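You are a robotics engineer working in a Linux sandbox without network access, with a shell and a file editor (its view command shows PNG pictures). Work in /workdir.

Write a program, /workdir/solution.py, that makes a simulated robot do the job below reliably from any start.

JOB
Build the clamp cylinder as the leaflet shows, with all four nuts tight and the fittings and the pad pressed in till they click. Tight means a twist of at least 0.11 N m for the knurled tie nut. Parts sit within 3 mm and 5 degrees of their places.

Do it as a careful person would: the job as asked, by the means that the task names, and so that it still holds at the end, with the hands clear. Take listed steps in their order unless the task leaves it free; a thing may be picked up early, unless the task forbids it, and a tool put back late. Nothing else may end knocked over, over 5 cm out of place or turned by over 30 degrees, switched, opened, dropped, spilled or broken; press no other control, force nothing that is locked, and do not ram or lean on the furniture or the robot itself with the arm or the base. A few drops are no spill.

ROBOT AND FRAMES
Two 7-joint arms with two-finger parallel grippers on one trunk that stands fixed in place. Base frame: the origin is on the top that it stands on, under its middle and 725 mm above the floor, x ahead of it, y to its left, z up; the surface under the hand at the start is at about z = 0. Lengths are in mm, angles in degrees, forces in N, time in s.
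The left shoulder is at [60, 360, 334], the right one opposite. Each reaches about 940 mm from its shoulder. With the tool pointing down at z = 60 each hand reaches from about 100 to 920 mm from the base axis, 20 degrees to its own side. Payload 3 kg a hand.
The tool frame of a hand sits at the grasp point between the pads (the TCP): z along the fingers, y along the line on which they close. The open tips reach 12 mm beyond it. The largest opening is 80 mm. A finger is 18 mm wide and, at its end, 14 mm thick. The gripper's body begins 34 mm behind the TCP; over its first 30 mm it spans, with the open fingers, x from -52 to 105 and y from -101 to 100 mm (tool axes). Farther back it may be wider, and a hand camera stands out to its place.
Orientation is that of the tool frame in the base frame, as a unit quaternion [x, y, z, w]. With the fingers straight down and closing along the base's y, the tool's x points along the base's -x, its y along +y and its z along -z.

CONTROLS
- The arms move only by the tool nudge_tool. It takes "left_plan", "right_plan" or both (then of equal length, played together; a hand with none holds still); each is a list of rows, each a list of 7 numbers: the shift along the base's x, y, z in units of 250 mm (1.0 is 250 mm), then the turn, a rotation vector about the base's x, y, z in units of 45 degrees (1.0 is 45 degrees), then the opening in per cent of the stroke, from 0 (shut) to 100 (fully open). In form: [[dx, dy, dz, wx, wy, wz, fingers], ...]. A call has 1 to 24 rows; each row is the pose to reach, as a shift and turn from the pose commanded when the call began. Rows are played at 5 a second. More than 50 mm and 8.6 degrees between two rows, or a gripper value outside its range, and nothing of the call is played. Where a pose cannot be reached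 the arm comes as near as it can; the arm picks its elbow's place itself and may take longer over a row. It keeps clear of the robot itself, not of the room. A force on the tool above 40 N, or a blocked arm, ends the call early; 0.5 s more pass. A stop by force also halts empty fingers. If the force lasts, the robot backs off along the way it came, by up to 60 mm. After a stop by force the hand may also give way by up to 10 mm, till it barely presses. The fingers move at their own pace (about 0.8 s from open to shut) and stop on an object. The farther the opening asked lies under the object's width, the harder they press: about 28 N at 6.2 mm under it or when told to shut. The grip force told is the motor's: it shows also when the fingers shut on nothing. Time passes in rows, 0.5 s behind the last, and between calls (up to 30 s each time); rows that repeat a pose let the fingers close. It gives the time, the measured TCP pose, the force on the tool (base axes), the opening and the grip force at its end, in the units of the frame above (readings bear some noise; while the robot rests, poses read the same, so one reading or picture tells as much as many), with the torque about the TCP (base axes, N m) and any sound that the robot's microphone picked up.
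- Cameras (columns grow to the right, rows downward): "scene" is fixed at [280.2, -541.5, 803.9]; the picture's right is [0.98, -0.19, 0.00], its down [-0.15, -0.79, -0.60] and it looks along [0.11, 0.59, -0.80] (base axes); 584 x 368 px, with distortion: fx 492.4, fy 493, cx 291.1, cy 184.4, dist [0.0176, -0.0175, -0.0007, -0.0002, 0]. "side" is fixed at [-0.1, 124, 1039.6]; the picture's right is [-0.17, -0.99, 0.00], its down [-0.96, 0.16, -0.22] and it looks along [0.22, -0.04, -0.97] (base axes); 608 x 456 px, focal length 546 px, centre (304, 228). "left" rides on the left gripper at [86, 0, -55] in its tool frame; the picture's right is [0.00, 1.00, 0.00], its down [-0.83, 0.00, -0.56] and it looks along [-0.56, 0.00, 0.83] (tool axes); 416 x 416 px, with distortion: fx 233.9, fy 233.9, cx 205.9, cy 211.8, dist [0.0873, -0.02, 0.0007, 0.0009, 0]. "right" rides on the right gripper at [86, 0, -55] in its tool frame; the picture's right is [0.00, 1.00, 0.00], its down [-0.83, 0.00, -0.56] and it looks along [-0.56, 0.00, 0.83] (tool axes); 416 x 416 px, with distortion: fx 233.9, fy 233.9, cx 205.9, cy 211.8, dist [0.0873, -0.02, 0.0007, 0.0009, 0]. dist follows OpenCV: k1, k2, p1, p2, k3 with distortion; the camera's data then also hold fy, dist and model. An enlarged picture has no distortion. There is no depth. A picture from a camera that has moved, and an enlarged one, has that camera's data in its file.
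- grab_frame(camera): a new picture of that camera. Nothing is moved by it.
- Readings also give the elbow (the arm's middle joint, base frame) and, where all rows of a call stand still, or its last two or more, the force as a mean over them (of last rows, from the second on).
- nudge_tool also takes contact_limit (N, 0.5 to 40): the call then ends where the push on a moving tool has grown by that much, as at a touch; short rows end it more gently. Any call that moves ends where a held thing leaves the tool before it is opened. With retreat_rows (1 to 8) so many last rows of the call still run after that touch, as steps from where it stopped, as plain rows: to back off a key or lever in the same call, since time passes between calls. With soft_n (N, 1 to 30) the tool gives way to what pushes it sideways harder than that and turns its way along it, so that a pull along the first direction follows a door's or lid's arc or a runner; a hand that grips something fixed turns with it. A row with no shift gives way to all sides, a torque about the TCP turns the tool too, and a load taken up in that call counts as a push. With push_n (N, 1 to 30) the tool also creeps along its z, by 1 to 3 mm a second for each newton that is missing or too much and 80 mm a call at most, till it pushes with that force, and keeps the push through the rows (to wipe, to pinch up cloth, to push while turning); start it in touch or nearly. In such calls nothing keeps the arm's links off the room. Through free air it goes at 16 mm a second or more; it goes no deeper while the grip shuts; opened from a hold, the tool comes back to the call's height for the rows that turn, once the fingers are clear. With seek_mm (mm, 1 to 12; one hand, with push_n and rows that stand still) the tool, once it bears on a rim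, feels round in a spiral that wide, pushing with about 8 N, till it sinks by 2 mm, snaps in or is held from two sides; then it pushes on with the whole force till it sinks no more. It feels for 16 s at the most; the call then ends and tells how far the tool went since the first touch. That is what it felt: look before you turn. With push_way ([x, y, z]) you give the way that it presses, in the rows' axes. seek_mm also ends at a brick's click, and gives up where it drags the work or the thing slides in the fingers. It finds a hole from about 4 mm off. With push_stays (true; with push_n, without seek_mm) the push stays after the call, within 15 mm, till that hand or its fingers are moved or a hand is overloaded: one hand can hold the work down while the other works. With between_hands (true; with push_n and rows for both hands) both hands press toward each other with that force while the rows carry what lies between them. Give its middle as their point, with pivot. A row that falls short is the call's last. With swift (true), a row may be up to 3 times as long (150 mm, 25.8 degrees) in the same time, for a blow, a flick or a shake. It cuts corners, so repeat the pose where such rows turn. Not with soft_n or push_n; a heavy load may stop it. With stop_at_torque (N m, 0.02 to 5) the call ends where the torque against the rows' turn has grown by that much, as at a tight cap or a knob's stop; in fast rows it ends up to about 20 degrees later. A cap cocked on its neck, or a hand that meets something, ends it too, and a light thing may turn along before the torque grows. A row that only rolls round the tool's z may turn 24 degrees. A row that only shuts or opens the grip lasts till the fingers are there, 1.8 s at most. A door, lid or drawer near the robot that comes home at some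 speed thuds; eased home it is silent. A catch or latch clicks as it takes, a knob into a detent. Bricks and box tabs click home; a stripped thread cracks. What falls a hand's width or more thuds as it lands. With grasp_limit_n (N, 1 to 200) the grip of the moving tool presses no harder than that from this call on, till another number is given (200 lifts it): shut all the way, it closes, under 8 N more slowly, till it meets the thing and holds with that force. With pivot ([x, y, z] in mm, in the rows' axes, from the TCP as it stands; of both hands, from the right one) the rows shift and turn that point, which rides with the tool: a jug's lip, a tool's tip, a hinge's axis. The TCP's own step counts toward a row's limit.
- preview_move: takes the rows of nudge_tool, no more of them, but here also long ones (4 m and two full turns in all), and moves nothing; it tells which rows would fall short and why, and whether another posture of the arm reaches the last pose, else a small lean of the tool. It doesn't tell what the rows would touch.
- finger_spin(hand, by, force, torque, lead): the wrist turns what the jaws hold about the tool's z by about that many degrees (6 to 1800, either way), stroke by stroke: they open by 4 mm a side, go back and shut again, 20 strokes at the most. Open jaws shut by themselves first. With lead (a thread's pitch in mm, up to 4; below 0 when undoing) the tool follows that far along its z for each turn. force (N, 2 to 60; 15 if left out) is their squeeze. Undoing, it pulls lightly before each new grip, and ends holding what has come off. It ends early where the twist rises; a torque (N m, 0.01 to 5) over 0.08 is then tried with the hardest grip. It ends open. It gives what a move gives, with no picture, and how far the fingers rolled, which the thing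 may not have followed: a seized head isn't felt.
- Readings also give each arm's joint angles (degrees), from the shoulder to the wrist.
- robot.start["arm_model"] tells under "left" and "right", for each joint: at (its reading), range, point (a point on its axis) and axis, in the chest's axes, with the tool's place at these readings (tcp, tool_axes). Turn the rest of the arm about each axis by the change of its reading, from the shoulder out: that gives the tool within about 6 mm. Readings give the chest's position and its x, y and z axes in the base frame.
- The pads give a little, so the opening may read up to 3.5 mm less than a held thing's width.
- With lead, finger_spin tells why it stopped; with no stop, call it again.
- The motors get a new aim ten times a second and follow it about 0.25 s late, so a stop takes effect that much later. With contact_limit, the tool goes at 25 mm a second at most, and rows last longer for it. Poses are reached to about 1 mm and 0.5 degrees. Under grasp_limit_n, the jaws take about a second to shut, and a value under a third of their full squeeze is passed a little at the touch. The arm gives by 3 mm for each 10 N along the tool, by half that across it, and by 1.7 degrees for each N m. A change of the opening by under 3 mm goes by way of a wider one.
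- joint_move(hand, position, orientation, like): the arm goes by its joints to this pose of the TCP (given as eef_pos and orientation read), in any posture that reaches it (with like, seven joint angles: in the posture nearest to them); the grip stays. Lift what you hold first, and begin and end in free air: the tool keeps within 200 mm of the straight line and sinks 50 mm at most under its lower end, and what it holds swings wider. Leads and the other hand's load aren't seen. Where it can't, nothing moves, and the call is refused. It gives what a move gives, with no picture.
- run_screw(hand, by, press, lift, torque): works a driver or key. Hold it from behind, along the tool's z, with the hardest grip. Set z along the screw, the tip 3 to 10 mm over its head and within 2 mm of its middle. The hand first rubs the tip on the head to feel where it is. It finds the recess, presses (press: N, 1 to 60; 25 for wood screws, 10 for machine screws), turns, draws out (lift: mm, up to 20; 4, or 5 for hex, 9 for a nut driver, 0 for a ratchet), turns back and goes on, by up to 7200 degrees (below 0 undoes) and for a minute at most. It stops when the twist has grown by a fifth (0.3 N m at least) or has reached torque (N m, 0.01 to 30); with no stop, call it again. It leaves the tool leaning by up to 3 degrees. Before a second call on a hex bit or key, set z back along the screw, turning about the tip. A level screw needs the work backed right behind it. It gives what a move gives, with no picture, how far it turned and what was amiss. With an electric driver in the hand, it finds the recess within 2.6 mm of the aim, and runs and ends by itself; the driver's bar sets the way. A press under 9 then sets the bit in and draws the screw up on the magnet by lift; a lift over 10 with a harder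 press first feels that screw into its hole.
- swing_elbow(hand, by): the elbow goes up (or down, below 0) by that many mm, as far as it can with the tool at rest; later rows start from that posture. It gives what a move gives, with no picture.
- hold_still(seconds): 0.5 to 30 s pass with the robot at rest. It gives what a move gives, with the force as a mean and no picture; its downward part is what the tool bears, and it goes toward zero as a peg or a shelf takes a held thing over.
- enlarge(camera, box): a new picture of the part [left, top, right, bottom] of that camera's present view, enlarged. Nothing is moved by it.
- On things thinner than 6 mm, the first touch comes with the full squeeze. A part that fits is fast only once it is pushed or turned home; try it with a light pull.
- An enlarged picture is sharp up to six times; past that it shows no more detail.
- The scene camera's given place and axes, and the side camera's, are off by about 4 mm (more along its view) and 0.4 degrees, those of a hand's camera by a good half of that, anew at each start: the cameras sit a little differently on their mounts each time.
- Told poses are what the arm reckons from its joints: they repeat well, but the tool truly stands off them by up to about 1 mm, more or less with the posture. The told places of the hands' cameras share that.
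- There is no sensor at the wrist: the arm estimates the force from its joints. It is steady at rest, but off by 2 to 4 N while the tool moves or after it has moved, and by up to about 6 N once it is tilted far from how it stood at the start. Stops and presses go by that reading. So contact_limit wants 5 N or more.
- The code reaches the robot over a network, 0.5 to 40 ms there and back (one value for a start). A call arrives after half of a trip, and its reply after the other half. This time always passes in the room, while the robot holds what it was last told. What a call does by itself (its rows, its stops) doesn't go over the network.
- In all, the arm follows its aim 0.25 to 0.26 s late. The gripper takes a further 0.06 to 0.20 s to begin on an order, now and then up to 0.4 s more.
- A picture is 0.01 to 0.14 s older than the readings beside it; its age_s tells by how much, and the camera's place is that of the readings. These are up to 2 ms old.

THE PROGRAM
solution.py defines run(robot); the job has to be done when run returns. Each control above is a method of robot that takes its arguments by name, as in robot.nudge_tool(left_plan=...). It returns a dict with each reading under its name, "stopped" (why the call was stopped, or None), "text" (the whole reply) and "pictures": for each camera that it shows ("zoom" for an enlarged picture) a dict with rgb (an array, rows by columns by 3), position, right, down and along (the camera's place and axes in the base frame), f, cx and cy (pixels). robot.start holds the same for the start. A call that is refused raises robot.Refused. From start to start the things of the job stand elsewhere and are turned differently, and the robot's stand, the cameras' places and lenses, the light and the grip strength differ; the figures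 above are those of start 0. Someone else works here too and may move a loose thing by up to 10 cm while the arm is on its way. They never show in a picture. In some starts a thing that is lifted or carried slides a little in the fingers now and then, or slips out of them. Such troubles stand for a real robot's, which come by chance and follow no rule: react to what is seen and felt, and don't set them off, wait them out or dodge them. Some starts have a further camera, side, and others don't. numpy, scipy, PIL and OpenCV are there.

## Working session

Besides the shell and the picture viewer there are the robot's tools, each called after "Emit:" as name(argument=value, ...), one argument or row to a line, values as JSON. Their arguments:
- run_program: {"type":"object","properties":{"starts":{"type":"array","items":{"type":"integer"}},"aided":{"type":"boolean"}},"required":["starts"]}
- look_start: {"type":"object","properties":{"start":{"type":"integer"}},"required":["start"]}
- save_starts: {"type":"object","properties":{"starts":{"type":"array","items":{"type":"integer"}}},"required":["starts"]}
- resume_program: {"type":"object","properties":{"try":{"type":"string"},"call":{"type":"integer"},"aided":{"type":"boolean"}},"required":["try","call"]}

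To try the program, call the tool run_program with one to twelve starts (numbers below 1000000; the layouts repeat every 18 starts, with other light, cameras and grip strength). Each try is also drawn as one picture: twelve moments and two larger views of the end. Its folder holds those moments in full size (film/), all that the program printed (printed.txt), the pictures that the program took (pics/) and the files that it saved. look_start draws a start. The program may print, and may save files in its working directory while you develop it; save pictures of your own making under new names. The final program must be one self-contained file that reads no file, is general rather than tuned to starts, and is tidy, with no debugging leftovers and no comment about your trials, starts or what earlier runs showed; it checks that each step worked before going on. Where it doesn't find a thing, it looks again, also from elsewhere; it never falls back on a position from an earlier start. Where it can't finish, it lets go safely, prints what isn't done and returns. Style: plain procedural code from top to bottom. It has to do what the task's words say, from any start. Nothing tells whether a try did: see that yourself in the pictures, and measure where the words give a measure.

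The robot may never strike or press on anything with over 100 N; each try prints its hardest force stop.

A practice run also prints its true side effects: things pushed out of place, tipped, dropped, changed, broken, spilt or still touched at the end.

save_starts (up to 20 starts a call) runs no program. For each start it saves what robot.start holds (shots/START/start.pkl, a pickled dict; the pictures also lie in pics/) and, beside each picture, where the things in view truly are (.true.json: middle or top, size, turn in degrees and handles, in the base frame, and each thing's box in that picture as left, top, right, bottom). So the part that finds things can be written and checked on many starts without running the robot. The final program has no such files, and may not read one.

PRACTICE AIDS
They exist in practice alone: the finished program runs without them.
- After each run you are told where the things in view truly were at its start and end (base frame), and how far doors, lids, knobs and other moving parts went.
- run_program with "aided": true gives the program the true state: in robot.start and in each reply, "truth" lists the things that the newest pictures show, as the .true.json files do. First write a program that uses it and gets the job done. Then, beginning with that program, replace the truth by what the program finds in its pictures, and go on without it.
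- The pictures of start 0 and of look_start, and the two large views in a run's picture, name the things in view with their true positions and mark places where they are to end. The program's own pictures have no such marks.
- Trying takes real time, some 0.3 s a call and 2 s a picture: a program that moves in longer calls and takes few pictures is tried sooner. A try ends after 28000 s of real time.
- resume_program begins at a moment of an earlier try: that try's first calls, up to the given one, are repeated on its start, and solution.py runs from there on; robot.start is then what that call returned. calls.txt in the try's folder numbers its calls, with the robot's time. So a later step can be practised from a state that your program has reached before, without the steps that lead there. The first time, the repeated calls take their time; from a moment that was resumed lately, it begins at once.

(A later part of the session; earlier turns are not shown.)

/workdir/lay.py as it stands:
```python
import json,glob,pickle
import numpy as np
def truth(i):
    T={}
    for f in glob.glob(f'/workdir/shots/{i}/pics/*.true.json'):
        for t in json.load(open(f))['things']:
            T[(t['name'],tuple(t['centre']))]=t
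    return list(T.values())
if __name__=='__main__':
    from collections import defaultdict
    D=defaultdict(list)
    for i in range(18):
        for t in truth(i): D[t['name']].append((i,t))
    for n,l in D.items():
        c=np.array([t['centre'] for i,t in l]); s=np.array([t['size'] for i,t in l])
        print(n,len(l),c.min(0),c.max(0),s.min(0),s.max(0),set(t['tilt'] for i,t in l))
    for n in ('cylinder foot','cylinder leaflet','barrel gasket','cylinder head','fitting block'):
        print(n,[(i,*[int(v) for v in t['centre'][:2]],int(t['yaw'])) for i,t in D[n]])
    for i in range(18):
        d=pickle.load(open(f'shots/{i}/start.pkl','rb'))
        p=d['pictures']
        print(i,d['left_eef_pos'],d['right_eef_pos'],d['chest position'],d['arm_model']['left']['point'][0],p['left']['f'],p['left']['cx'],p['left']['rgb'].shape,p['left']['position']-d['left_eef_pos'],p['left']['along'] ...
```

```bash
cd /workdir && ls && ls src dev && wc -l src/*.py dev/*.py && cat src/10_shapes.py
```

```text
dev
lay.py
laydraw.py
mont.py
pics
runs
shots
solution.py
src
start0
dev:
P.pkl
base0.py
core.py
d0.py
e10.py
e11.py
e12.py
e13.py
e15.py
e16.py
e17.py
e18.py
e8.py
e9.py
exp.py
m1.py
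m2.py
m3.py
m4.py
m5.py
meas.py
state.pkl
state007.pkl
state012.pkl
t1.py
t2.py
t3.py

src:
10_shapes.py
20_robot.py
25_arm.py
30_vision.py
40_finding.py
45_tmp.py
  227 src/10_shapes.py
   55 src/20_robot.py
   50 src/25_arm.py
  203 src/30_vision.py
  211 src/40_finding.py
    1 src/45_tmp.py
   84 dev/base0.py
  505 dev/core.py
   24 dev/d0.py
   22 dev/e10.py
   13 dev/e11.py
   22 dev/e12.py
   23 dev/e13.py
   29 dev/e15.py
   34 dev/e16.py
   22 dev/e17.py
   15 dev/e18.py
   18 dev/e8.py
   17 dev/e9.py
   80 dev/exp.py
   21 dev/m1.py
   38 dev/m2.py
   22 dev/m3.py
   15 dev/m4.py
   18 dev/m5.py
   61 dev/meas.py
   20 dev/t1.py
   32 dev/t2.py
   23 dev/t3.py
 1905 total
"""Builds the clamp cylinder as its leaflet shows.

Lengths are in mm, angles in degrees, forces in N. A pose is a 4 x 4 matrix in the base frame.
Parts are found by fitting their outlines to pictures of the hand cameras.
"""
import itertools

import cv2
import numpy as np
from scipy.spatial.transform import Rotation


class NotDone(Exception):
    """A step that could not be finished."""


# ---------------------------------------------------------------- poses

def shift(x=0.0, y=0.0, z=0.0):
    pose = np.eye(4)
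    pose[:3, 3] = x, y, z
    return pose


def turn(x=0.0, y=0.0, z=0.0):
    pose = np.eye(4)
    pose[:3, :3] = cv2.Rodrigues(np.radians([x, y, z]))[0]
    return pose


def inverse(pose):
    return np.linalg.inv(pose)


def apply(pose, points):
    return np.asarray(points) @ pose[:3, :3].T + pose[:3, 3]


def displaced(pose, step):
    """The pose shifted by step[:3] and turned about its own origin by step[3:]."""
    result = turn(*step[3:]) @ pose
    result[:3, 3] = pose[:3, 3] + step[:3]
    return result


def step_between(start, end):
    spin = Rotation.from_matrix(end[:3, :3] @ start[:3, :3].T).as_rotvec(degrees=True)
    return np.r_[end[:3, 3] - start[:3, 3], spin]


def length(vector):
    return np.linalg.norm(vector, axis=-1)


def wrapped(angle):
    return (angle + 180) % 360 - 180


def heading(pose):
    """Turn about the vertical, of a part or of the tool, taken from its y axis."""
    return np.degrees(np.arctan2(-pose[0, 1], pose[1, 1]))


def lean(pose):
    return np.degrees(np.arccos(np.clip(pose[2, 2], -1, 1)))


def pointing_down(yaw=0.0, tilt=0.0):
    """Tool orientation; a tilt above 0 raises the camera's side of the hand."""
    return turn(z=yaw) @ turn(y=180 + tilt)


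# ---------------------------------------------------------------- shapes

def cylinder(radius, low, high, colour, bore=0.0, bevel=0.6, at=(0, 0)):
    return {"round": True, "middle": np.array([*at, (low + high) / 2]), "colour": colour,
            "half": np.array([radius, radius, (high - low) / 2]), "bore": bore, "bevel": bevel,
            "holes": [(0, 0, bore)] if bore else []}


def block(xs, ys, zs, colour, bevel=0.0, holes=()):
    spans = np.array([xs, ys, zs], float)
    middle = spans.mean(axis=1)
    return {"round": False, "middle": middle, "colour": colour, "bevel": bevel,
            "half": abs(spans[:, 1] - spans[:, 0]) / 2,
            "holes": [(x - middle[0], y - middle[1], r) for x, y, r in holes]}


def fitting(colour):
    return [cylinder(7.45, 22, 31, colour, bore=2.9), cylinder(7.4, 10, 22, "metal", bevel=0.1),
            cylinder(3.9, 0, 10, "yellow")]


TIE_RODS = [(21, 21), (-21, -21), (21, -21), (-21, 21)]
PORT = 50.0
SHAPES = {
    "foot": [block((-70, 70), (-45, 45), (0, 12), "blue", 1.0),
             block((-29, 29), (-29, 29), (12, 30), "metal", 1.2),
             block((-62, -29), (-12, 12), (12, 30), "metal", 0.6, [(-PORT, 0, 4.5)]),
             cylinder(19.3, 30, 40, "metal", bevel=1.2)]
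            + [cylinder(2.85, 30, 119, "metal", bevel=1.0, at=rod) for rod in TIE_RODS],
    "gasket": [cylinder(24.5, 0, 4, "red", bore=20.5)],
    "barrel": [cylinder(22.9, 0, 60, "metal", bore=20.1)],
    "piston": [cylinder(19.4, 0, 15, "yellow", bevel=1.0), cylinder(5.8, 15, 100, "metal", bevel=1.2)],
    "buffer ring": [cylinder(13.95, 0, 10, "yellow", bore=6.35)],
    "head": [block((-29, 29), (-29, 29), (4, 19.8), "metal", 0.6,
                   [(0, 0, 9.65)] + [(*rod, 3.75) for rod in TIE_RODS]),
             block((29, 62), (-12, 12), (4, 19.8), "metal", 0.6, [(PORT, 0, 4.5)]),
             cylinder(19.3, 0, 4, "metal", bore=9.65)],
    "bush": [cylinder(12.4, 12, 22, "yellow", bore=6.4), cylinder(8.9, 0, 12, "yellow", bore=6.4)],
    "nut": [cylinder(7.7, 0, 14, "black", bore=3.2, bevel=0.9)],
    "red fitting": fitting("red"),
    "blue fitting": fitting("cyan"),
    "pad": [dict(cylinder(12.95, 0, 18, "black", bevel=1.4), socket=6.3)],
    "fitting block": [block((-70, 70), (-22, 22), (0, 20), "wood", 0.6)],
    "gasket rest": [cylinder(42, 0, 4, "metal"), cylinder(26, 4, 9, "metal")],
    "leaflet": [block((0, 322), (-212, 212), (-160, 0), "paper")],
}
RINGS = ("gasket", "barrel", "buffer ring", "nut")


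def finger_shape(width):
    """Both fingers in the tool frame, as a staircase of blocks."""
    steps = [(9, -1.5, 14.5, -5, 12), (10, 8, 19, -13, -5), (10.5, 12, 24, -22, -13), (11, 10, 25, -34, -22)]
    return [block((-x, x), (side * (width / 2 + inner), side * (width / 2 + outer)), (back, front), "black")
            for x, inner, outer, back, front in steps for side in (-1, 1)]


def moved(shape, by):
    return [dict(solid, middle=solid["middle"] + by) for solid in shape]


def corners(shape):
    signs = np.array(list(itertools.product((-1, 1), repeat=3)))
    return np.vstack([solid["middle"] + signs * solid["half"] for solid in shape])


def distance_to(shape, pose, points):
    """Signed distance from points to a shape at a pose."""
    local = (points - pose[:3, 3]) @ pose[:3, :3]
    nearest = np.full(local.shape[:-1], np.inf)
    for solid in shape:
        x, y, z = (abs(local[..., i] - solid["middle"][i]) for i in range(3))
        if solid["round"]:
            r = np.sqrt(x * x + y * y)
            gaps = [np.maximum(r - solid["half"][0], solid["bore"] - r if solid["bore"] else -np.inf)]
        else:
            gaps = [x - solid["half"][0], y - solid["half"][1]]
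        gaps = np.array(gaps + [z - solid["half"][2]])
        outside = np.sqrt((np.maximum(gaps, 0) ** 2).sum(axis=0))
        nearest = np.minimum(nearest, outside + np.minimum(gaps.max(axis=0), 0))
    return nearest


def line(start, end, spacing):
    """Edge samples: rows of a point and the edge's direction there."""
    start, way = np.asarray(start, float), np.subtract(end, start)
    count = max(2, int(length(way) / spacing))
    share = (np.arange(count)[:, None] + 0.5) / count
    return np.hstack([start + share * way, np.tile(way / length(way), (count, 1))])


def circle(x, y, z, radius, spacing):
    angle = np.linspace(0, 2 * np.pi, max(10, int(6.3 * radius / spacing)), endpoint=False)
    cos, sin = np.cos(angle), np.sin(angle)
    return np.stack([x + radius * cos, y + radius * sin, z + 0 * cos, -sin, cos, 0 * cos], axis=1)


def solid_edges(solid, eye, spacing):
    """The rims, edges and side outlines of a solid, as seen from eye."""
    x, y, z = solid["half"] - solid["bevel"] / 2
    eye = eye - solid["middle"]
    edges = [circle(hx, hy, np.copysign(z, eye[2]), r, spacing / 1.5) for hx, hy, r in solid["holes"]]
    if "socket" in solid:
        edges.append(circle(0, 0, -z, solid["socket"], spacing))
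    if solid["round"]:
        radius = solid["half"][0]
        edges += [circle(0, 0, level, x, spacing) for level in (-z, z)]
        if length(eye[:2]) > 1.5 * radius:
            spread = np.arccos(radius / length(eye[:2]))
            for angle in np.arctan2(eye[1], eye[0]) + np.array([-spread, spread]):
                at = radius * np.cos(angle), radius * np.sin(angle)
                slant = max(length(eye[:2]) / length(eye), 0.2)
                edges.append(line((*at, -z), (*at, z), spacing / slant))
    else:
        for a, b in itertools.product((-1, 1), repeat=2):
            edges += [line((-x, a * y, b * z), (x, a * y, b * z), spacing),
                      line((a * x, -y, b * z), (a * x, y, b * z), spacing),
                      line((a * x, b * y, -z), (a * x, b * y, z), 1.5 * spacing)]
    return np.vstack(edges) + np.r_[solid["middle"], 0, 0, 0]


def rim_points(shape, spacing):
    return np.vstack([solid_edges(solid, solid["middle"], spacing) for solid in shape])[:, :3]


def resting_poses(kind):
    """The ways in which a part can rest on the table, upright first."""
    if kind == "gasket":
        return [shift(z=12), shift()]
    turns = {"foot": [], "fitting block": [], "piston": [turn(y=99.1)],
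             "head": [turn(y=180), turn(y=-90), turn(x=90), turn(x=-90)]}
    turns = turns.get(kind, [turn(y=90)] if kind in RINGS else [turn(y=90), turn(y=180)])
    points = rim_points(SHAPES[kind], 2)
    return [shift()] + [shift(z=0.3 - apply(pose, points)[:, 2].min()) @ pose for pose in turns]


def in_sight(points, eye, covers):
    """Which points no cover, a pair of shape and pose, hides from eye."""
    rays = eye - points
    reach = np.r_[1.0, 2.0, 3.2, 4.5, 6.0, np.arange(8.0, 170.0, 3.0)]
    samples = points[:, None] + reach[:, None] * (rays / length(rays)[:, None])[:, None]
    seen = np.ones(len(points), bool)
    for shape, pose in covers:
        depth = distance_to(shape, pose, samples[seen])
        seen[seen] = (depth > np.where(reach < 7, -0.65, 0.0)).all(axis=1)
    return seen


def outline(shape, pose, eye, covers=()):
    """Samples of the edges of a shape that show from eye, in the base frame."""
    spacing = np.clip(max(solid["half"][0] for solid in shape) / 12, 0.9, 3.0)
    edges = np.vstack([solid_edges(solid, apply(inverse(pose), eye), spacing) for solid in shape])
    edges = np.hstack([apply(pose, edges[:, :3]), edges[:, 3:] @ pose[:3, :3].T])
    return edges[in_sight(edges[:, :3], eye, [(shape, pose), *covers])]
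```

```bash
cd /workdir && cat src/00* src/20_robot.py src/25_arm.py
```

```text
# ---------------------------------------------------------------- the robot

HANDS = ("left", "right")
OPEN = 80.0
STRAIGHT_ELBOW = 32.0
CAMERA = shift(85.9, 0, -54.35) @ turn(y=-34.17) @ turn(z=90)


def call(cell, control, **arguments):
    """Runs a control that moves the robot and keeps its readings."""
    cell["reading"] = getattr(cell["robot"], control)(**arguments)
    return cell["reading"]


def tool_pose(cell, hand):
    pose = shift(*cell["reading"][hand + "_eef_pos"])
    pose[:3, :3] = Rotation.from_quat(cell["reading"][hand + "_orientation"]).as_matrix()
    return pose


def width(cell, hand):
    return cell["reading"][hand + "_width"]


def force(cell, hand):
    return np.array(cell["reading"][hand + "_contact_force"])


def joints(cell, hand):
    return np.array(cell["reading"][hand + "_joint angles"])


def row(step, opening):
    step = np.r_[step, 0, 0, 0][:6]
    return [float(v) for v in (*step[:3] / 250, *step[3:] / 45, np.clip(100 * opening / OPEN, 0, 100))]


def play(cell, hand, steps, **options):
    """One call through steps that all count from the present pose; the grip stays."""
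    rows = [row(step, cell["opening"][hand]) for step in steps]
    return call(cell, "nudge_tool", **{hand + "_plan": rows}, **options)


def nudge(cell, hand, step, pace=20.0, rest=0, **options):
    """A straight move by step, at most pace mm a row, with rest still rows after it."""
    step = np.r_[step, 0, 0, 0][:6]
    count = int(np.clip(np.ceil(max(length(step[:3]) / pace, length(step[3:]) / 7)), 1, 24 - rest))
    return play(cell, hand, [step * min(i + 1, count) / count for i in range(count + rest)], **options)


def set_fingers(cell, hand, opening, rows=1, **options):
    cell["opening"][hand] = opening
    return play(cell, hand, [np.zeros(3)] * rows, **options)



def read_arm(start, hand):
    """The arm's joint axes and its tool pose at the start, in the base frame."""
    model = {key: np.array(value, float) for key, value in start["arm_model"][hand].items()}
    chest = shift(*start["chest position"])
    chest[:3, :3] = np.transpose(start["chest axes"])
    tool = shift(*model["tcp"])
    tool[:3, :3] = model["tool_axes"].T
    return {"at": model["at"], "range": model["range"], "point": apply(chest, model["point"]),
            "axis": model["axis"] @ chest[:3, :3].T / length(model["axis"])[:, None], "tool": chest @ tool}


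def arm_at(arm, postures):
    """Tool poses, joint points and joint axes for rows of seven joint angles."""
    chain = np.tile(np.eye(4), (len(postures), 1, 1))
    points, axes = [], []
    for point, axis, angles in zip(arm["point"], arm["axis"], (postures - arm["at"]).T):
        points.append(chain[:, :3, :3] @ point + chain[:, :3, 3])
        axes.append(chain[:, :3, :3] @ axis)
        joint = np.tile(np.eye(4), (len(postures), 1, 1))
        joint[:, :3, :3] = Rotation.from_rotvec(angles[:, None] * axis, degrees=True).as_matrix()
        joint[:, :3, 3] = point - joint[:, :3, :3] @ point
        chain = chain @ joint
    return chain @ arm["tool"], np.stack(points, axis=1), np.stack(axes, axis=1)


def postures_for(arm, tools):
    """Joint angles with the elbow upright for tool poses, and how many degrees each keeps from its limits."""
    tools = np.asarray(tools)
    away = tools[:, :2, 3] - 207 * tools[:, :2, 2] - arm["point"][0, :2]
    bearing = np.degrees(np.arctan2(away[:, 1], away[:, 0]))
    yaw = np.degrees(np.arctan2(-tools[:, 0, 1], tools[:, 1, 1]))
    sense = np.sign(arm["axis"][0, 2])
    postures = np.tile([0.0, 10, 0, 125, 0, 45, 0], (len(tools), 1))
    postures[:, 0], postures[:, 6] = sense * bearing, sense * (bearing - yaw)
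    for _ in range(16):
        reached, points, axes = arm_at(arm, postures)
        spin = Rotation.from_matrix(tools[:, :3, :3] @ reached[:, :3, :3].transpose(0, 2, 1)).as_rotvec()
        error = np.hstack([tools[:, :3, 3] - reached[:, :3, 3], 300 * spin])
        slopes = np.concatenate([np.cross(axes, reached[:, None, :3, 3] - points), 300 * axes], axis=2)
        slopes[:, 2] = 0
        change = np.linalg.solve(slopes @ slopes.transpose(0, 2, 1) + 200 * np.eye(7), slopes @ error[..., None])[..., 0]
        postures += np.degrees(change / np.maximum(1, 2.5 * abs(change).max(axis=1, keepdims=True)))
    middle = arm["range"].mean(axis=1)
    postures = middle + wrapped(postures - middle)
    spare = np.minimum(postures - arm["range"][:, 0], arm["range"][:, 1] - postures).min(axis=1)
    spare = np.minimum(spare, postures[:, 3] - STRAIGHT_ELBOW)
    return postures, np.where(length(error) < 1, spare, -90.0)

cat: 'src/00*': No such file or directory
```

```bash
cd /workdir && cat src/30_vision.py
```

```text
# ---------------------------------------------------------------- pictures

def camera_pose(picture):
    pose = shift(*picture["position"])
    axes = np.array([picture["right"], picture["down"], picture["along"]]).T
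    pose[:3, :3] = Rotation.from_matrix(axes).as_matrix()
    return pose


def as_view(cell, hand, picture):
    tool = camera_pose(picture) @ inverse(CAMERA)
    return {"rgb": picture["rgb"].astype(np.float32), "f": picture["f"], "tool": tool,
            "centre": np.array([picture["cx"], picture["cy"]]) - 0.5,
            "camera": tool @ cell["mount"][hand], "fingers": (finger_shape(width(cell, hand)), tool),
            "table": cell["table colour"].get(hand)}


def take_view(cell, hand, box):
    reply = cell["robot"].enlarge(camera=hand, box=[int(round(v)) for v in box])
    return as_view(cell, hand, reply["pictures"]["zoom"])


def whole_view(cell, hand, tool):
    """The hand camera's geometry at a tool pose, without a picture."""
    lens = cell["lens"][hand]
    return {"camera": tool @ cell["mount"][hand], "f": lens["f"], "rgb": lens["rgb"],
            "centre": np.array([lens["cx"], lens["cy"]])}


def look_at(cell, hand, points, margin):
    """A picture enlarged so that it shows these points with a margin round them."""
    whole = whole_view(cell, hand, tool_pose(cell, hand))
    size = np.array(whole["rgb"].shape[1::-1])
    around = np.reshape(points, (-1, 1, 3)) + margin * np.vstack([np.eye(3), -np.eye(3)])
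    pixels = np.clip(project(whole, around.reshape(-1, 3)), 0, size)
    half = np.clip(np.ptp(pixels, axis=0).max() / 2, size.min() / 12, size.min() / 2)
    middle = np.clip((pixels.min(axis=0) + pixels.max(axis=0)) / 2, half, size - half)
    return take_view(cell, hand, [*middle - half, *middle + half])


def eye_of(view):
    return view["camera"][:3, 3]


def project(view, points):
    local = (points - eye_of(view)) @ view["camera"][:3, :3]
    return view["centre"] + view["f"] * local[..., :2] / np.maximum(local[..., 2:], 1.0)


def on_level(view, pixels, height):
    """Where the rays through pixels meet a level plane."""
    flat = (np.asarray(pixels) - view["centre"]) / view["f"]
    rays = flat @ view["camera"][:3, :2].T + view["camera"][:3, 2]
    return eye_of(view) + rays * (height - eye_of(view)[2]) / np.minimum(rays[..., 2:], -0.05)


def pixels_per_mm(view, point):
    return view["f"] / max((point - eye_of(view)) @ view["camera"][:3, 2], 20.0)


def in_frame(view, pixels, margin=2):
    return ((pixels > margin) & (pixels < np.array(view["rgb"].shape[1::-1]) - 1 - margin)).all(axis=-1)


def sample(image, pixels):
    """Image values at a two-dimensional array of pixel places."""
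    return cv2.remap(image, pixels.astype(np.float32), None, cv2.INTER_LINEAR, borderMode=cv2.BORDER_REPLICATE)


def blurred(view, blur):
    key = "blurred", round(blur, 1)
    if key not in view:
        view[key] = cv2.GaussianBlur(view["rgb"], (0, 0), key[1])
    return view[key]


# ---------------------------------------------------------------- fitting outlines

ON_TABLE = (20, 20, 0, 0, 0, 20)


def edge_pixels(view, edges):
    """Where edge samples lie in the picture, and the direction across each."""
    pixels = project(view, edges[:, :3])
    along = project(view, edges[:, :3] + 0.01 * edges[:, 3:]) - pixels
    return pixels, along[:, ::-1] * [1, -1] / (length(along)[:, None] + 1e-12)


def edge_strength(view, pixels, across, blur):
    """From 0 to 1: how clearly an edge of the expected direction runs through each pixel."""
    image = blurred(view, blur)

    def change(way):
        return length(sample(image, pixels + blur * way) - sample(image, pixels - blur * way))

    excess = np.maximum(change(across) - 2 * change(across[..., ::-1] * [1, -1]) - 1.0, 0)
    return excess / (excess + 6.0) * in_frame(view, pixels)


def slide_to_edges(view, edges, reach, axes=np.eye(3)[:2]):
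    """The shift along two axes, within reach, that lays the edges best on those of the picture, and its score."""
    edges = edges[::max(1, len(edges) // 120)]
    scale = pixels_per_mm(view, edges[:, :3].mean(axis=0))
    across = edge_pixels(view, edges)[1]
    pitch = max(reach / 10, 1 / scale)
    ticks = np.arange(-np.ceil(reach / pitch), np.ceil(reach / pitch) + 1) * pitch
    shifts = np.array(list(itertools.product(ticks, ticks))) @ axes
    pixels = project(view, edges[:, :3] + shifts[:, None])
    scores = edge_strength(view, pixels, across, max(1.0, round(1.4 * pitch * scale) / 2)).mean(axis=1)
    return shifts[scores.argmax()], scores.max()


def nearest_edges(view, edges, window):
    """For each edge sample: pixels across to the clearest edge nearby, and a weight."""
    pixels, across = edge_pixels(view, edges)
    ticks = np.arange(-window - 1, window + 1.01, 0.25)
    profile = sample(blurred(view, 1.0), pixels[:, None] + ticks[:, None] * across[:, None])
    slope, ticks = length(profile[:, 8:] - profile[:, :-8]), ticks[4:-4]
    best = (slope * np.exp(-0.5 * (ticks / window) ** 2)).argmax(axis=1)
    near = np.clip(best[:, None] + np.arange(-6, 7), 0, len(ticks) - 1)
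    peak = np.take_along_axis(slope, near, axis=1)
    top = peak.max(axis=1)
    mass = np.maximum(peak - 0.7 * top[:, None], 1e-9)
    usable = in_frame(view, pixels) & (best > 0) & (best < len(ticks) - 1)
    return (mass * ticks[near]).sum(axis=1) / mass.sum(axis=1), usable * np.clip((top - 4) / 25, 0, 1)


def settle_on_edges(seen, pose, freedom, windows=(6, 4, 3, 2, 2)):
    """Moves a pose till its edges lie on those of the pictures.

    seen holds pairs of a view and edge samples that ride with the pose; freedom tells how far
    the pose may be off along and about the base axes.
    """
    freedom = np.diag(freedom) if np.ndim(freedom) == 1 else freedom
    origin, total = pose[:3, 3], np.zeros(6)
    for window in windows:
        normal, pull = np.eye(6), -total
        step = freedom @ total
        spin = turn(*step[3:])[:3, :3]
        for view, edges in seen:
            if len(edges) == 0:
                continue
            arms = (edges[:, :3] - origin) @ spin.T
            edges = np.hstack([origin + step[:3] + arms, edges[:, 3:] @ spin.T])
            miss, weight = nearest_edges(view, edges, window)
            pixels, across = edge_pixels(view, edges)
            motions = list(np.eye(3)) + [np.radians(np.cross(axis, arms)) for axis in np.eye(3)]
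            slopes = np.array([((project(view, edges[:, :3] + 0.01 * motion) - pixels) * across).sum(axis=1)
                               for motion in motions]).T @ freedom * 100
            weight = 0.3 * weight / (1 + (2 * miss / window) ** 2) ** 2
            normal, pull = normal + (slopes.T * weight) @ slopes, pull + slopes.T @ (weight * miss)
        total = total + np.linalg.solve(normal, pull)
    return displaced(pose, freedom @ total)


def support(view, edges):
    """From 0 to 1: how well the picture bears these edges out."""
    if len(edges) < 8:
        return 0.0
    pixels, across = edge_pixels(view, edges)
    blur = max(1.0, 0.2 * pixels_per_mm(view, edges[0, :3]))
    strength = edge_strength(view, pixels[None], across, blur)
    return float(strength.sum() / max(in_frame(view, pixels).sum(), 0.6 * len(edges)))


def fit_shape(view, shape, pose, reach, freedom=ON_TABLE, covers=(), axes=np.eye(3)[:2]):
    """The pose near a guess at which a shape fits the picture, and the support for it."""
    edges = outline(shape, pose, eye_of(view), covers)
    if len(edges) < 8:
        return pose, 0.0
    if reach:
        pose = shift(*slide_to_edges(view, edges, reach, axes)[0]) @ pose
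        edges = outline(shape, pose, eye_of(view), covers)
    wide = np.clip(0.8 * pixels_per_mm(view, pose[:3, 3]), 3, 8)
    for windows in ((wide, wide, wide, 0.7 * wide), (0.7 * wide, 0.6 * wide, 0.5 * wide, 0.5 * wide)):
        pose = settle_on_edges([(view, edges)], pose, freedom, windows)
        edges = outline(shape, pose, eye_of(view), covers)
    return pose, support(view, edges)


def pad_edges(side, opening):
    """The clearest edges of one finger's pad, in the tool frame."""
    ends = [((9, 0, 10.55), (9, 7.5, 10.55)), ((9, 9.5, 9), (9, 9.45, -4)), ((9, 14.37, 8), (9, 14.37, -3)),
            ((-9, 0.5, -4.45), (-9, 7.5, -4.45)), ((8, 8.6, -4.45), (-8, 8.6, -4.45))]
    return np.vstack([line(*[(x, side * (opening / 2 + y), z) for x, y, z in pair], 0.6) for pair in ends])


def calibrate_camera(cell, hand):
    """Finds how the camera sits on the hand from where it sees the open fingers."""
    pads = [pad_edges(side, width(cell, hand)) for side in (-1, 1)]
    views = [dict(look_at(cell, hand, apply(tool_pose(cell, hand), edges[:, :3]), 9), camera=CAMERA)
             for edges in pads]
    slides = [slide_to_edges(view, edges, 8, CAMERA[:3, :2].T)[0] for view, edges in zip(views, pads)]
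    apart = 2 * pads[1][:, 1].mean()
    first = np.mean(slides, axis=0)
    ray = np.vstack(pads)[:, :3].mean(axis=0) + first - CAMERA[:3, 3]
    first += ray * (apart / (apart + slides[1][1] - slides[0][1]) - 1)
    seen = [(view, edges + np.r_[first, 0, 0, 0]) for view, edges in zip(views, pads)]
    seeming = settle_on_edges(seen, shift(*first), (3, 3, 3, 0.2, 0, 0.2), (8, 8, 6, 4, 3, 3))
    cell["mount"][hand] = inverse(seeming) @ CAMERA
    return min(support(dict(view, camera=cell["mount"][hand]), edges) for view, edges in zip(views, pads))
```

```bash
cd /workdir && cat src/40_finding.py src/45_tmp.py; cat dev/d0.py dev/t3.py
```

```text
# ---------------------------------------------------------------- finding things

WELL_SEEN = 0.33
LEAFLET_SLOPE = turn(y=-55.6)
ROBOT_STAND = [cylinder(52, 0, 100, "black"), cylinder(45, 100, 700, "black"),
               block((0, 82), (-27, 27), (95, 135), "black")]
GRIPPER_BODY = [block((-24, 24), (-103, 103), (-105, -32), "metal")]


def colour_mask(view, colour):
    """The pixels of one colour, judged against the table's. Metal shows by its edges alone."""
    tone = np.log((blurred(view, 0.8) + 4) / (view["table"] + 4))
    red, yellow, light = tone[..., 0] - tone[..., 1], tone[..., 1] - tone[..., 2], tone.mean(axis=2)
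    plain = (abs(red) < 0.2) & (abs(yellow + 0.05) < 0.27)
    if colour == "metal":
        light = cv2.GaussianBlur(light, (0, 0), max(0.7, view["f"] / 700))
        contrast = cv2.morphologyEx(light, cv2.MORPH_GRADIENT, np.ones((3 + 2 * int(view["f"] / 600),) * 2))
        return plain & (contrast > 0.11)
    return {"red": (red > 0.28) & (yellow < 0.1),
            "cyan": red < -0.33,
            "blue": yellow < -0.28,
            "yellow": yellow > 0.24,
            "wood": (red > 0.07) & (yellow > 0.05) & (yellow < 0.4),
            "black": plain & (light < np.median(light) - 0.42)}[colour]


def patches(view, colour):
    """Patches of a colour: the middle in pixels, its place at half a part's height and its radius."""
    mask = colour_mask(view, colour).astype(np.uint8)
    mask = cv2.morphologyEx(mask, cv2.MORPH_CLOSE, np.ones((5, 5) if colour in ("metal", "blue") else (3, 3)))
    found = []
    for contour in cv2.findContours(mask, cv2.RETR_LIST, cv2.CHAIN_APPROX_NONE)[0]:
        pixel, radius = cv2.minEnclosingCircle(contour)
        spot = on_level(view, pixel, 12)
        radius = (radius + 0.5) / pixels_per_mm(view, spot)
        if cv2.contourArea(contour, oriented=True) < -4 and 3.5 < radius < 130:
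            found.append((np.array(pixel), spot, radius))
    return sorted(found, key=lambda patch: -patch[2])


def kinds_like(colour, radius):
    """The parts that can show as a patch of this colour and size."""
    return [kind for kind, shape in SHAPES.items() if shape[0]["colour"] == colour and kind != "gasket rest"
            and 0.5 * shape[0]["half"].max() < radius < 1.5 * length(np.ptp(corners(shape), axis=0)) / 2 + 5]


def colour_share(view, kind, pose):
    """How much of a part's first solid shows in its own colour."""
    solid = SHAPES[kind][0]
    if solid["colour"] == "metal":
        return 1.0
    grid = np.array(list(itertools.product(np.linspace(-0.9, 0.9, 9), repeat=3)))
    points = apply(pose, solid["middle"] + grid * solid["half"])
    pixels = project(view, points[distance_to([solid], pose, points) < 0])
    return sample(colour_mask(view, solid["colour"]).astype(np.float32), pixels[None]).mean()


def spun(pose, about, angle):
    return shift(*about) @ turn(z=angle) @ shift(*-about) @ pose


def search_pose(view, shape, guesses, reach, covers):
    """Guesses, each slid to where it fits best, with their scores, the best first."""
    slid = []
    for pose in guesses:
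        edges = outline(shape, pose, eye_of(view), covers)
        step, score = slide_to_edges(view, edges, reach) if len(edges) > 8 else (np.zeros(3), 0)
        slid.append((shift(*step) @ pose, score))
    return sorted(slid, key=lambda pair: -pair[1])


def fit_resting(view, kind, resting, pixel, covers):
    """The best pose and its support for a part that rests in a given way with its first solid near a pixel."""
    shape = SHAPES[kind]
    middle = shape[0]["middle"]
    spot = on_level(view, pixel, apply(resting, middle)[2])
    pose = shift(*spot - apply(resting, middle)) @ resting
    reach = 22 if shape[0]["colour"] == "metal" else 5 + shape[0]["half"].max() / 4
    if shape[0]["round"] and abs(resting[2, 2]) > 0.9:
        guesses = search_pose(view, shape, [pose], reach, covers)
    else:
        guesses = search_pose(view, shape, [spun(pose, spot, a) for a in range(0, 360, 15)], reach, covers)[:3]
        for step in (5, 1.7):
            guesses = [search_pose(view, shape, [spun(pose, apply(pose, middle), a) for a in (-step, 0, step)],
                                   reach * step / 10, covers)[0] for pose, _ in guesses]
    return max((fit_shape(view, shape, pose, 3, covers=covers) for pose, _ in guesses), key=lambda pair: pair[1])


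def evidence(view, kind, pose, borne_out, covers):
    """Grows with the length of the edges that a fit explains, so that fuller explanations win."""
    edges = outline(SHAPES[kind], pose, eye_of(view), covers)
    cells = np.round(project(view, edges[:, :3]) / (3 * pixels_per_mm(view, pose[:3, 3])))
    return (borne_out - 0.25) * len(np.unique(cells, axis=0))


def recognise(view, kinds, pixel, covers):
    """The thing of one of these kinds that shows at a pixel, or None."""
    fits = []
    for fallen in (False, True):
        for kind in kinds:
            for resting in resting_poses(kind):
                if (lean(resting) > 1) == fallen:
                    pose, borne_out = fit_resting(view, kind, resting, pixel, covers)
                    if borne_out > WELL_SEEN and colour_share(view, kind, pose) > 0.2:
                        fits.append((evidence(view, kind, pose, borne_out, covers), borne_out, kind, pose))
        if any(fit[1] > 0.58 for fit in fits):
            break
    if not fits:
        return None
    _, borne_out, kind, pose = max(fits, key=lambda fit: fit[0])
    return {"kind": kind, "pose": pose, "support": borne_out}


def find_leaflet(view):
    """The leaflet's pose and the support for it, from its blue panel and the lines between its panels."""
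    lines = [line((x, -205, 0), (x, 205, 0), 8) for x in (0, 94, 179)]
    lines += [line((8, y, 0), (240, y, 0), 8) for y in (-208, -102, 0, 102, 208)]
    lines, panel = np.vstack(lines), apply(LEAFLET_SLOPE, [42, -153, 0])
    best = None, 0.0
    for pixel, _, radius in patches(view, "blue"):
        for yaw in range(-30, 31, 2) if 35 < radius < 85 else ():
            pose = shift(*on_level(view, pixel, panel[2])) @ turn(z=yaw) @ shift(*-panel) @ LEAFLET_SLOPE
            edges = np.hstack([apply(pose, lines[:, :3]), lines[:, 3:] @ pose[:3, :3].T])
            edges = edges[in_frame(view, project(view, edges[:, :3]))]
            if len(edges) > 60:
                step, score = slide_to_edges(view, edges, 20)
                best = max(best, (shift(*step) @ pose, score), key=lambda pair: pair[1])
    return best


def things_of(cell, kind):
    return [thing for thing in cell["things"] if thing["kind"] == kind]


def forget(cell, thing):
    cell["things"] = [other for other in cell["things"] if other is not thing]


def shape_of(cell, thing):
    """A thing's shape; that of the foot takes in the parts built onto it."""
    built = cell["built"] if thing["kind"] == "foot" else []
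    return SHAPES[thing["kind"]] + [solid for part in built for solid in moved(SHAPES[part["kind"]], part["at"])]


def surroundings(cell, but=None):
    """Pairs of shape and pose for all that stands on the table."""
    bases = [cylinder(92, 0, 150, "metal", at=arm["point"][0, :2] - [12, 0]) for arm in cell["arm"].values()]
    return [(ROBOT_STAND + bases, shift())] + [(shape_of(cell, thing), thing["pose"])
                                               for thing in cell["things"] if thing is not but]


def accounted_for(cell, view, spot):
    """Whether the ray to a spot meets the hand or something known."""
    ray = spot + np.linspace(-0.03, 0.9, 200)[:, None] * (eye_of(view) - spot)
    covers = [view["fingers"], (GRIPPER_BODY, view["tool"])] + surroundings(cell)
    return any(distance_to([dict(solid, bore=0) for solid in shape], pose, ray).min() < 2.5
               for shape, pose in covers if shape[0] is not SHAPES["gasket rest"][0])


def still_there(cell, view, thing):
    """False if the picture shows the thing's place well, but not the thing."""
    shape, pose = shape_of(cell, thing), thing["pose"]
    covers = [view["fingers"], (GRIPPER_BODY, view["tool"])] + surroundings(cell, thing)
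    points = apply(pose, corners(shape[:1]))
    if not in_frame(view, project(view, points)).all() or in_sight(points, eye_of(view), covers).mean() < 0.7:
        return True
    if shape[0]["colour"] != "metal" and shape[0]["half"][0] < 20:
        return colour_share(view, thing["kind"], pose) > 0.2
    return slide_to_edges(view, outline(shape, pose, eye_of(view)), 3)[1] > 0.27


def scan(cell, hand, near=None):
    """Brings the list of things up to date with what a hand's camera sees, or with that near one spot."""
    whole = take_view(cell, hand, [0, 0, *cell["lens"][hand]["rgb"].shape[1::-1]])
    if whole["table"] is None:
        whole["table"] = cell["table colour"][hand] = np.median(whole["rgb"][:240].reshape(-1, 3), axis=0)
    if near is None:
        pose, borne_out = find_leaflet(whole)
        if borne_out > WELL_SEEN:
            for old in things_of(cell, "leaflet"):
                forget(cell, old)
            cell["things"].append({"kind": "leaflet", "pose": pose, "support": borne_out})

    def matters(spot):
        within = length(spot[:2] - eye_of(whole)[:2]) < 1.5 * eye_of(whole)[2] and 0 < spot[0] < WALL
        return within and (near is None or length(spot[:2] - near[:2]) < 140)

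    for thing in cell["things"]:
        if thing["kind"] not in ("leaflet", "gasket rest") and matters(thing["pose"][:3, 3]):
            if not still_there(cell, whole, thing):
                forget(cell, thing)
    for colour in ("blue", "wood", "red", "cyan", "yellow", "metal", "black"):
        for pixel, spot, radius in patches(whole, colour):
            kinds = kinds_like(colour, radius)
            if kinds and matters(spot) and not accounted_for(cell, whole, spot):
                size = max(length(np.ptp(corners(SHAPES[kind]), axis=0)) for kind in kinds)
                view = look_at(cell, hand, spot, 12 + 0.6 * size)
                thing = recognise(view, kinds, project(view, spot), [view["fingers"]])
                if thing:
                    note(cell, thing)


def note(cell, thing):
    """Lists a thing; it replaces the oldest of its kind once there would be too many."""
    for old in things_of(cell, thing["kind"])[:-3 if thing["kind"] == "nut" else None]:
        forget(cell, old)
    cell["things"].append(thing)
    if thing["kind"] == "gasket" and thing["pose"][2, 3] > 6:
        note(cell, {"kind": "gasket rest", "pose": shift(*thing["pose"][:2, 3]), "support": thing["support"]})


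WALL = 735.0
import sys;sys.path.insert(0,'/workdir');sys.path.insert(0,'/workdir/dev')
import glob,pickle,time
exec(''.join(open(f).read() for f in sorted(glob.glob('/workdir/src/*.py'))))
from lay import truth
np.set_printoptions(precision=2,suppress=True,linewidth=200)
NAMES={'cylinder foot':'foot','barrel gasket':'gasket','cylinder barrel':'barrel','piston':'piston','buffer ring':'buffer ring','cylinder head':'head','rod bush':'bush','knurled tie nut':'nut','red air fitting':'red fitting','blue air fitting':'blue fitting','pressure pad':'pad','cylinder leaflet':'leaflet','fitting block':'fitting block','gasket rest':'gasket rest'}
def true_things(i):
    out=[]
    for t in truth(i%18):
        k=NAMES[t['name']];P=shift(*t['centre'][:2],t['foot_top_z'][0])@turn(z=t['yaw'])
        if k=='head': P=P@shift(-16.5)
        out.append((k,P,t))
    return out
def load(path):
    L=pickle.load(open(path,'rb'))
    for v in L: v['rgb']=v['rgb'].astype(np.float32)
    return L
def draw(im,view,edges,c=(255,0,255),s=1):
    for p in project(view,edges[:,:3]):
        cv2.circle(im,(int((p[0]+.5)*s),int((p[1]+.5)*s)),1 if s>1 else 0,c,-1)
def save(tiles,cols,path='/tmp/m.png'):
    tiles=[np.clip(t,0,255).astype(np.uint8) for t in tiles];tiles+=[tiles[0]*0]*(-len(tiles)%cols)
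    cv2.imwrite(path,np.vstack([np.hstack(tiles[k:k+cols]) for k in range(0,len(tiles),cols)])[...,::-1])
S18=[0,1,2,3,4,8,9,11,13,14,16,17]
exec(open('/workdir/dev/d0.py').read())
tiles=[]
for i in ([int(a) for a in sys.argv[1:]] or S18):
    L=load(f'/workdir/runs/018_start{i}/log.pkl');d=pickle.load(open(f'/workdir/shots/{i}/start.pkl','rb'))
    cell={'things':[],'built':[],'table colour':{},'arm':{h:read_arm(d,h) for h in HANDS},'lens':d['pictures']}
    n=[0]
    def take_view(cell,hand,box): return dict(L[4 if hand=='left' else 9],table=None)
    def look_at(cell,hand,spot,m):
        w=4 if hand=='left' else 9;n[0]+=1
        v=min(L[w+1:w+5],key=lambda v:abs(project(v,spot)-208).max());v['table']=cell['table colour'][hand];return v
    t=time.time()
    for h in HANDS: scan(cell,h)
    out=[];TT=true_things(i);used=set()
    for th in cell['things']:
        if th['kind']=='gasket rest': continue
        P=th['pose']
        if th['kind']=='leaflet': P=P@inverse(LEAFLET_SLOPE)@shift(96.5)@turn(z=-90)
        c=[(length(P[:2,3]-Q[:2,3]),j,Q) for j,(k,Q,_) in enumerate(TT) if k==th['kind']]
        if not c: out.append('%s notruth'%th['kind']);continue
        e,j,Q=min(c,key=lambda x:x[0]);used.add(j)
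        a=wrapped(heading(P)-heading(Q)) if th['kind'] in('foot','head','leaflet') else 0
        out.append('%s %.2f'%(th['kind'][:6],th['support'])+(' ERR %.0f %.0f lean %.0f'%(e,a,lean(P)) if e>4 or abs(a)>2 or lean(P)>1 else ''))
    print(i,n,round(time.time()-t),'|',', '.join(out),'MISSING',[k for j,(k,_,_) in enumerate(TT) if j not in used and k!='gasket rest'],flush=True)
```

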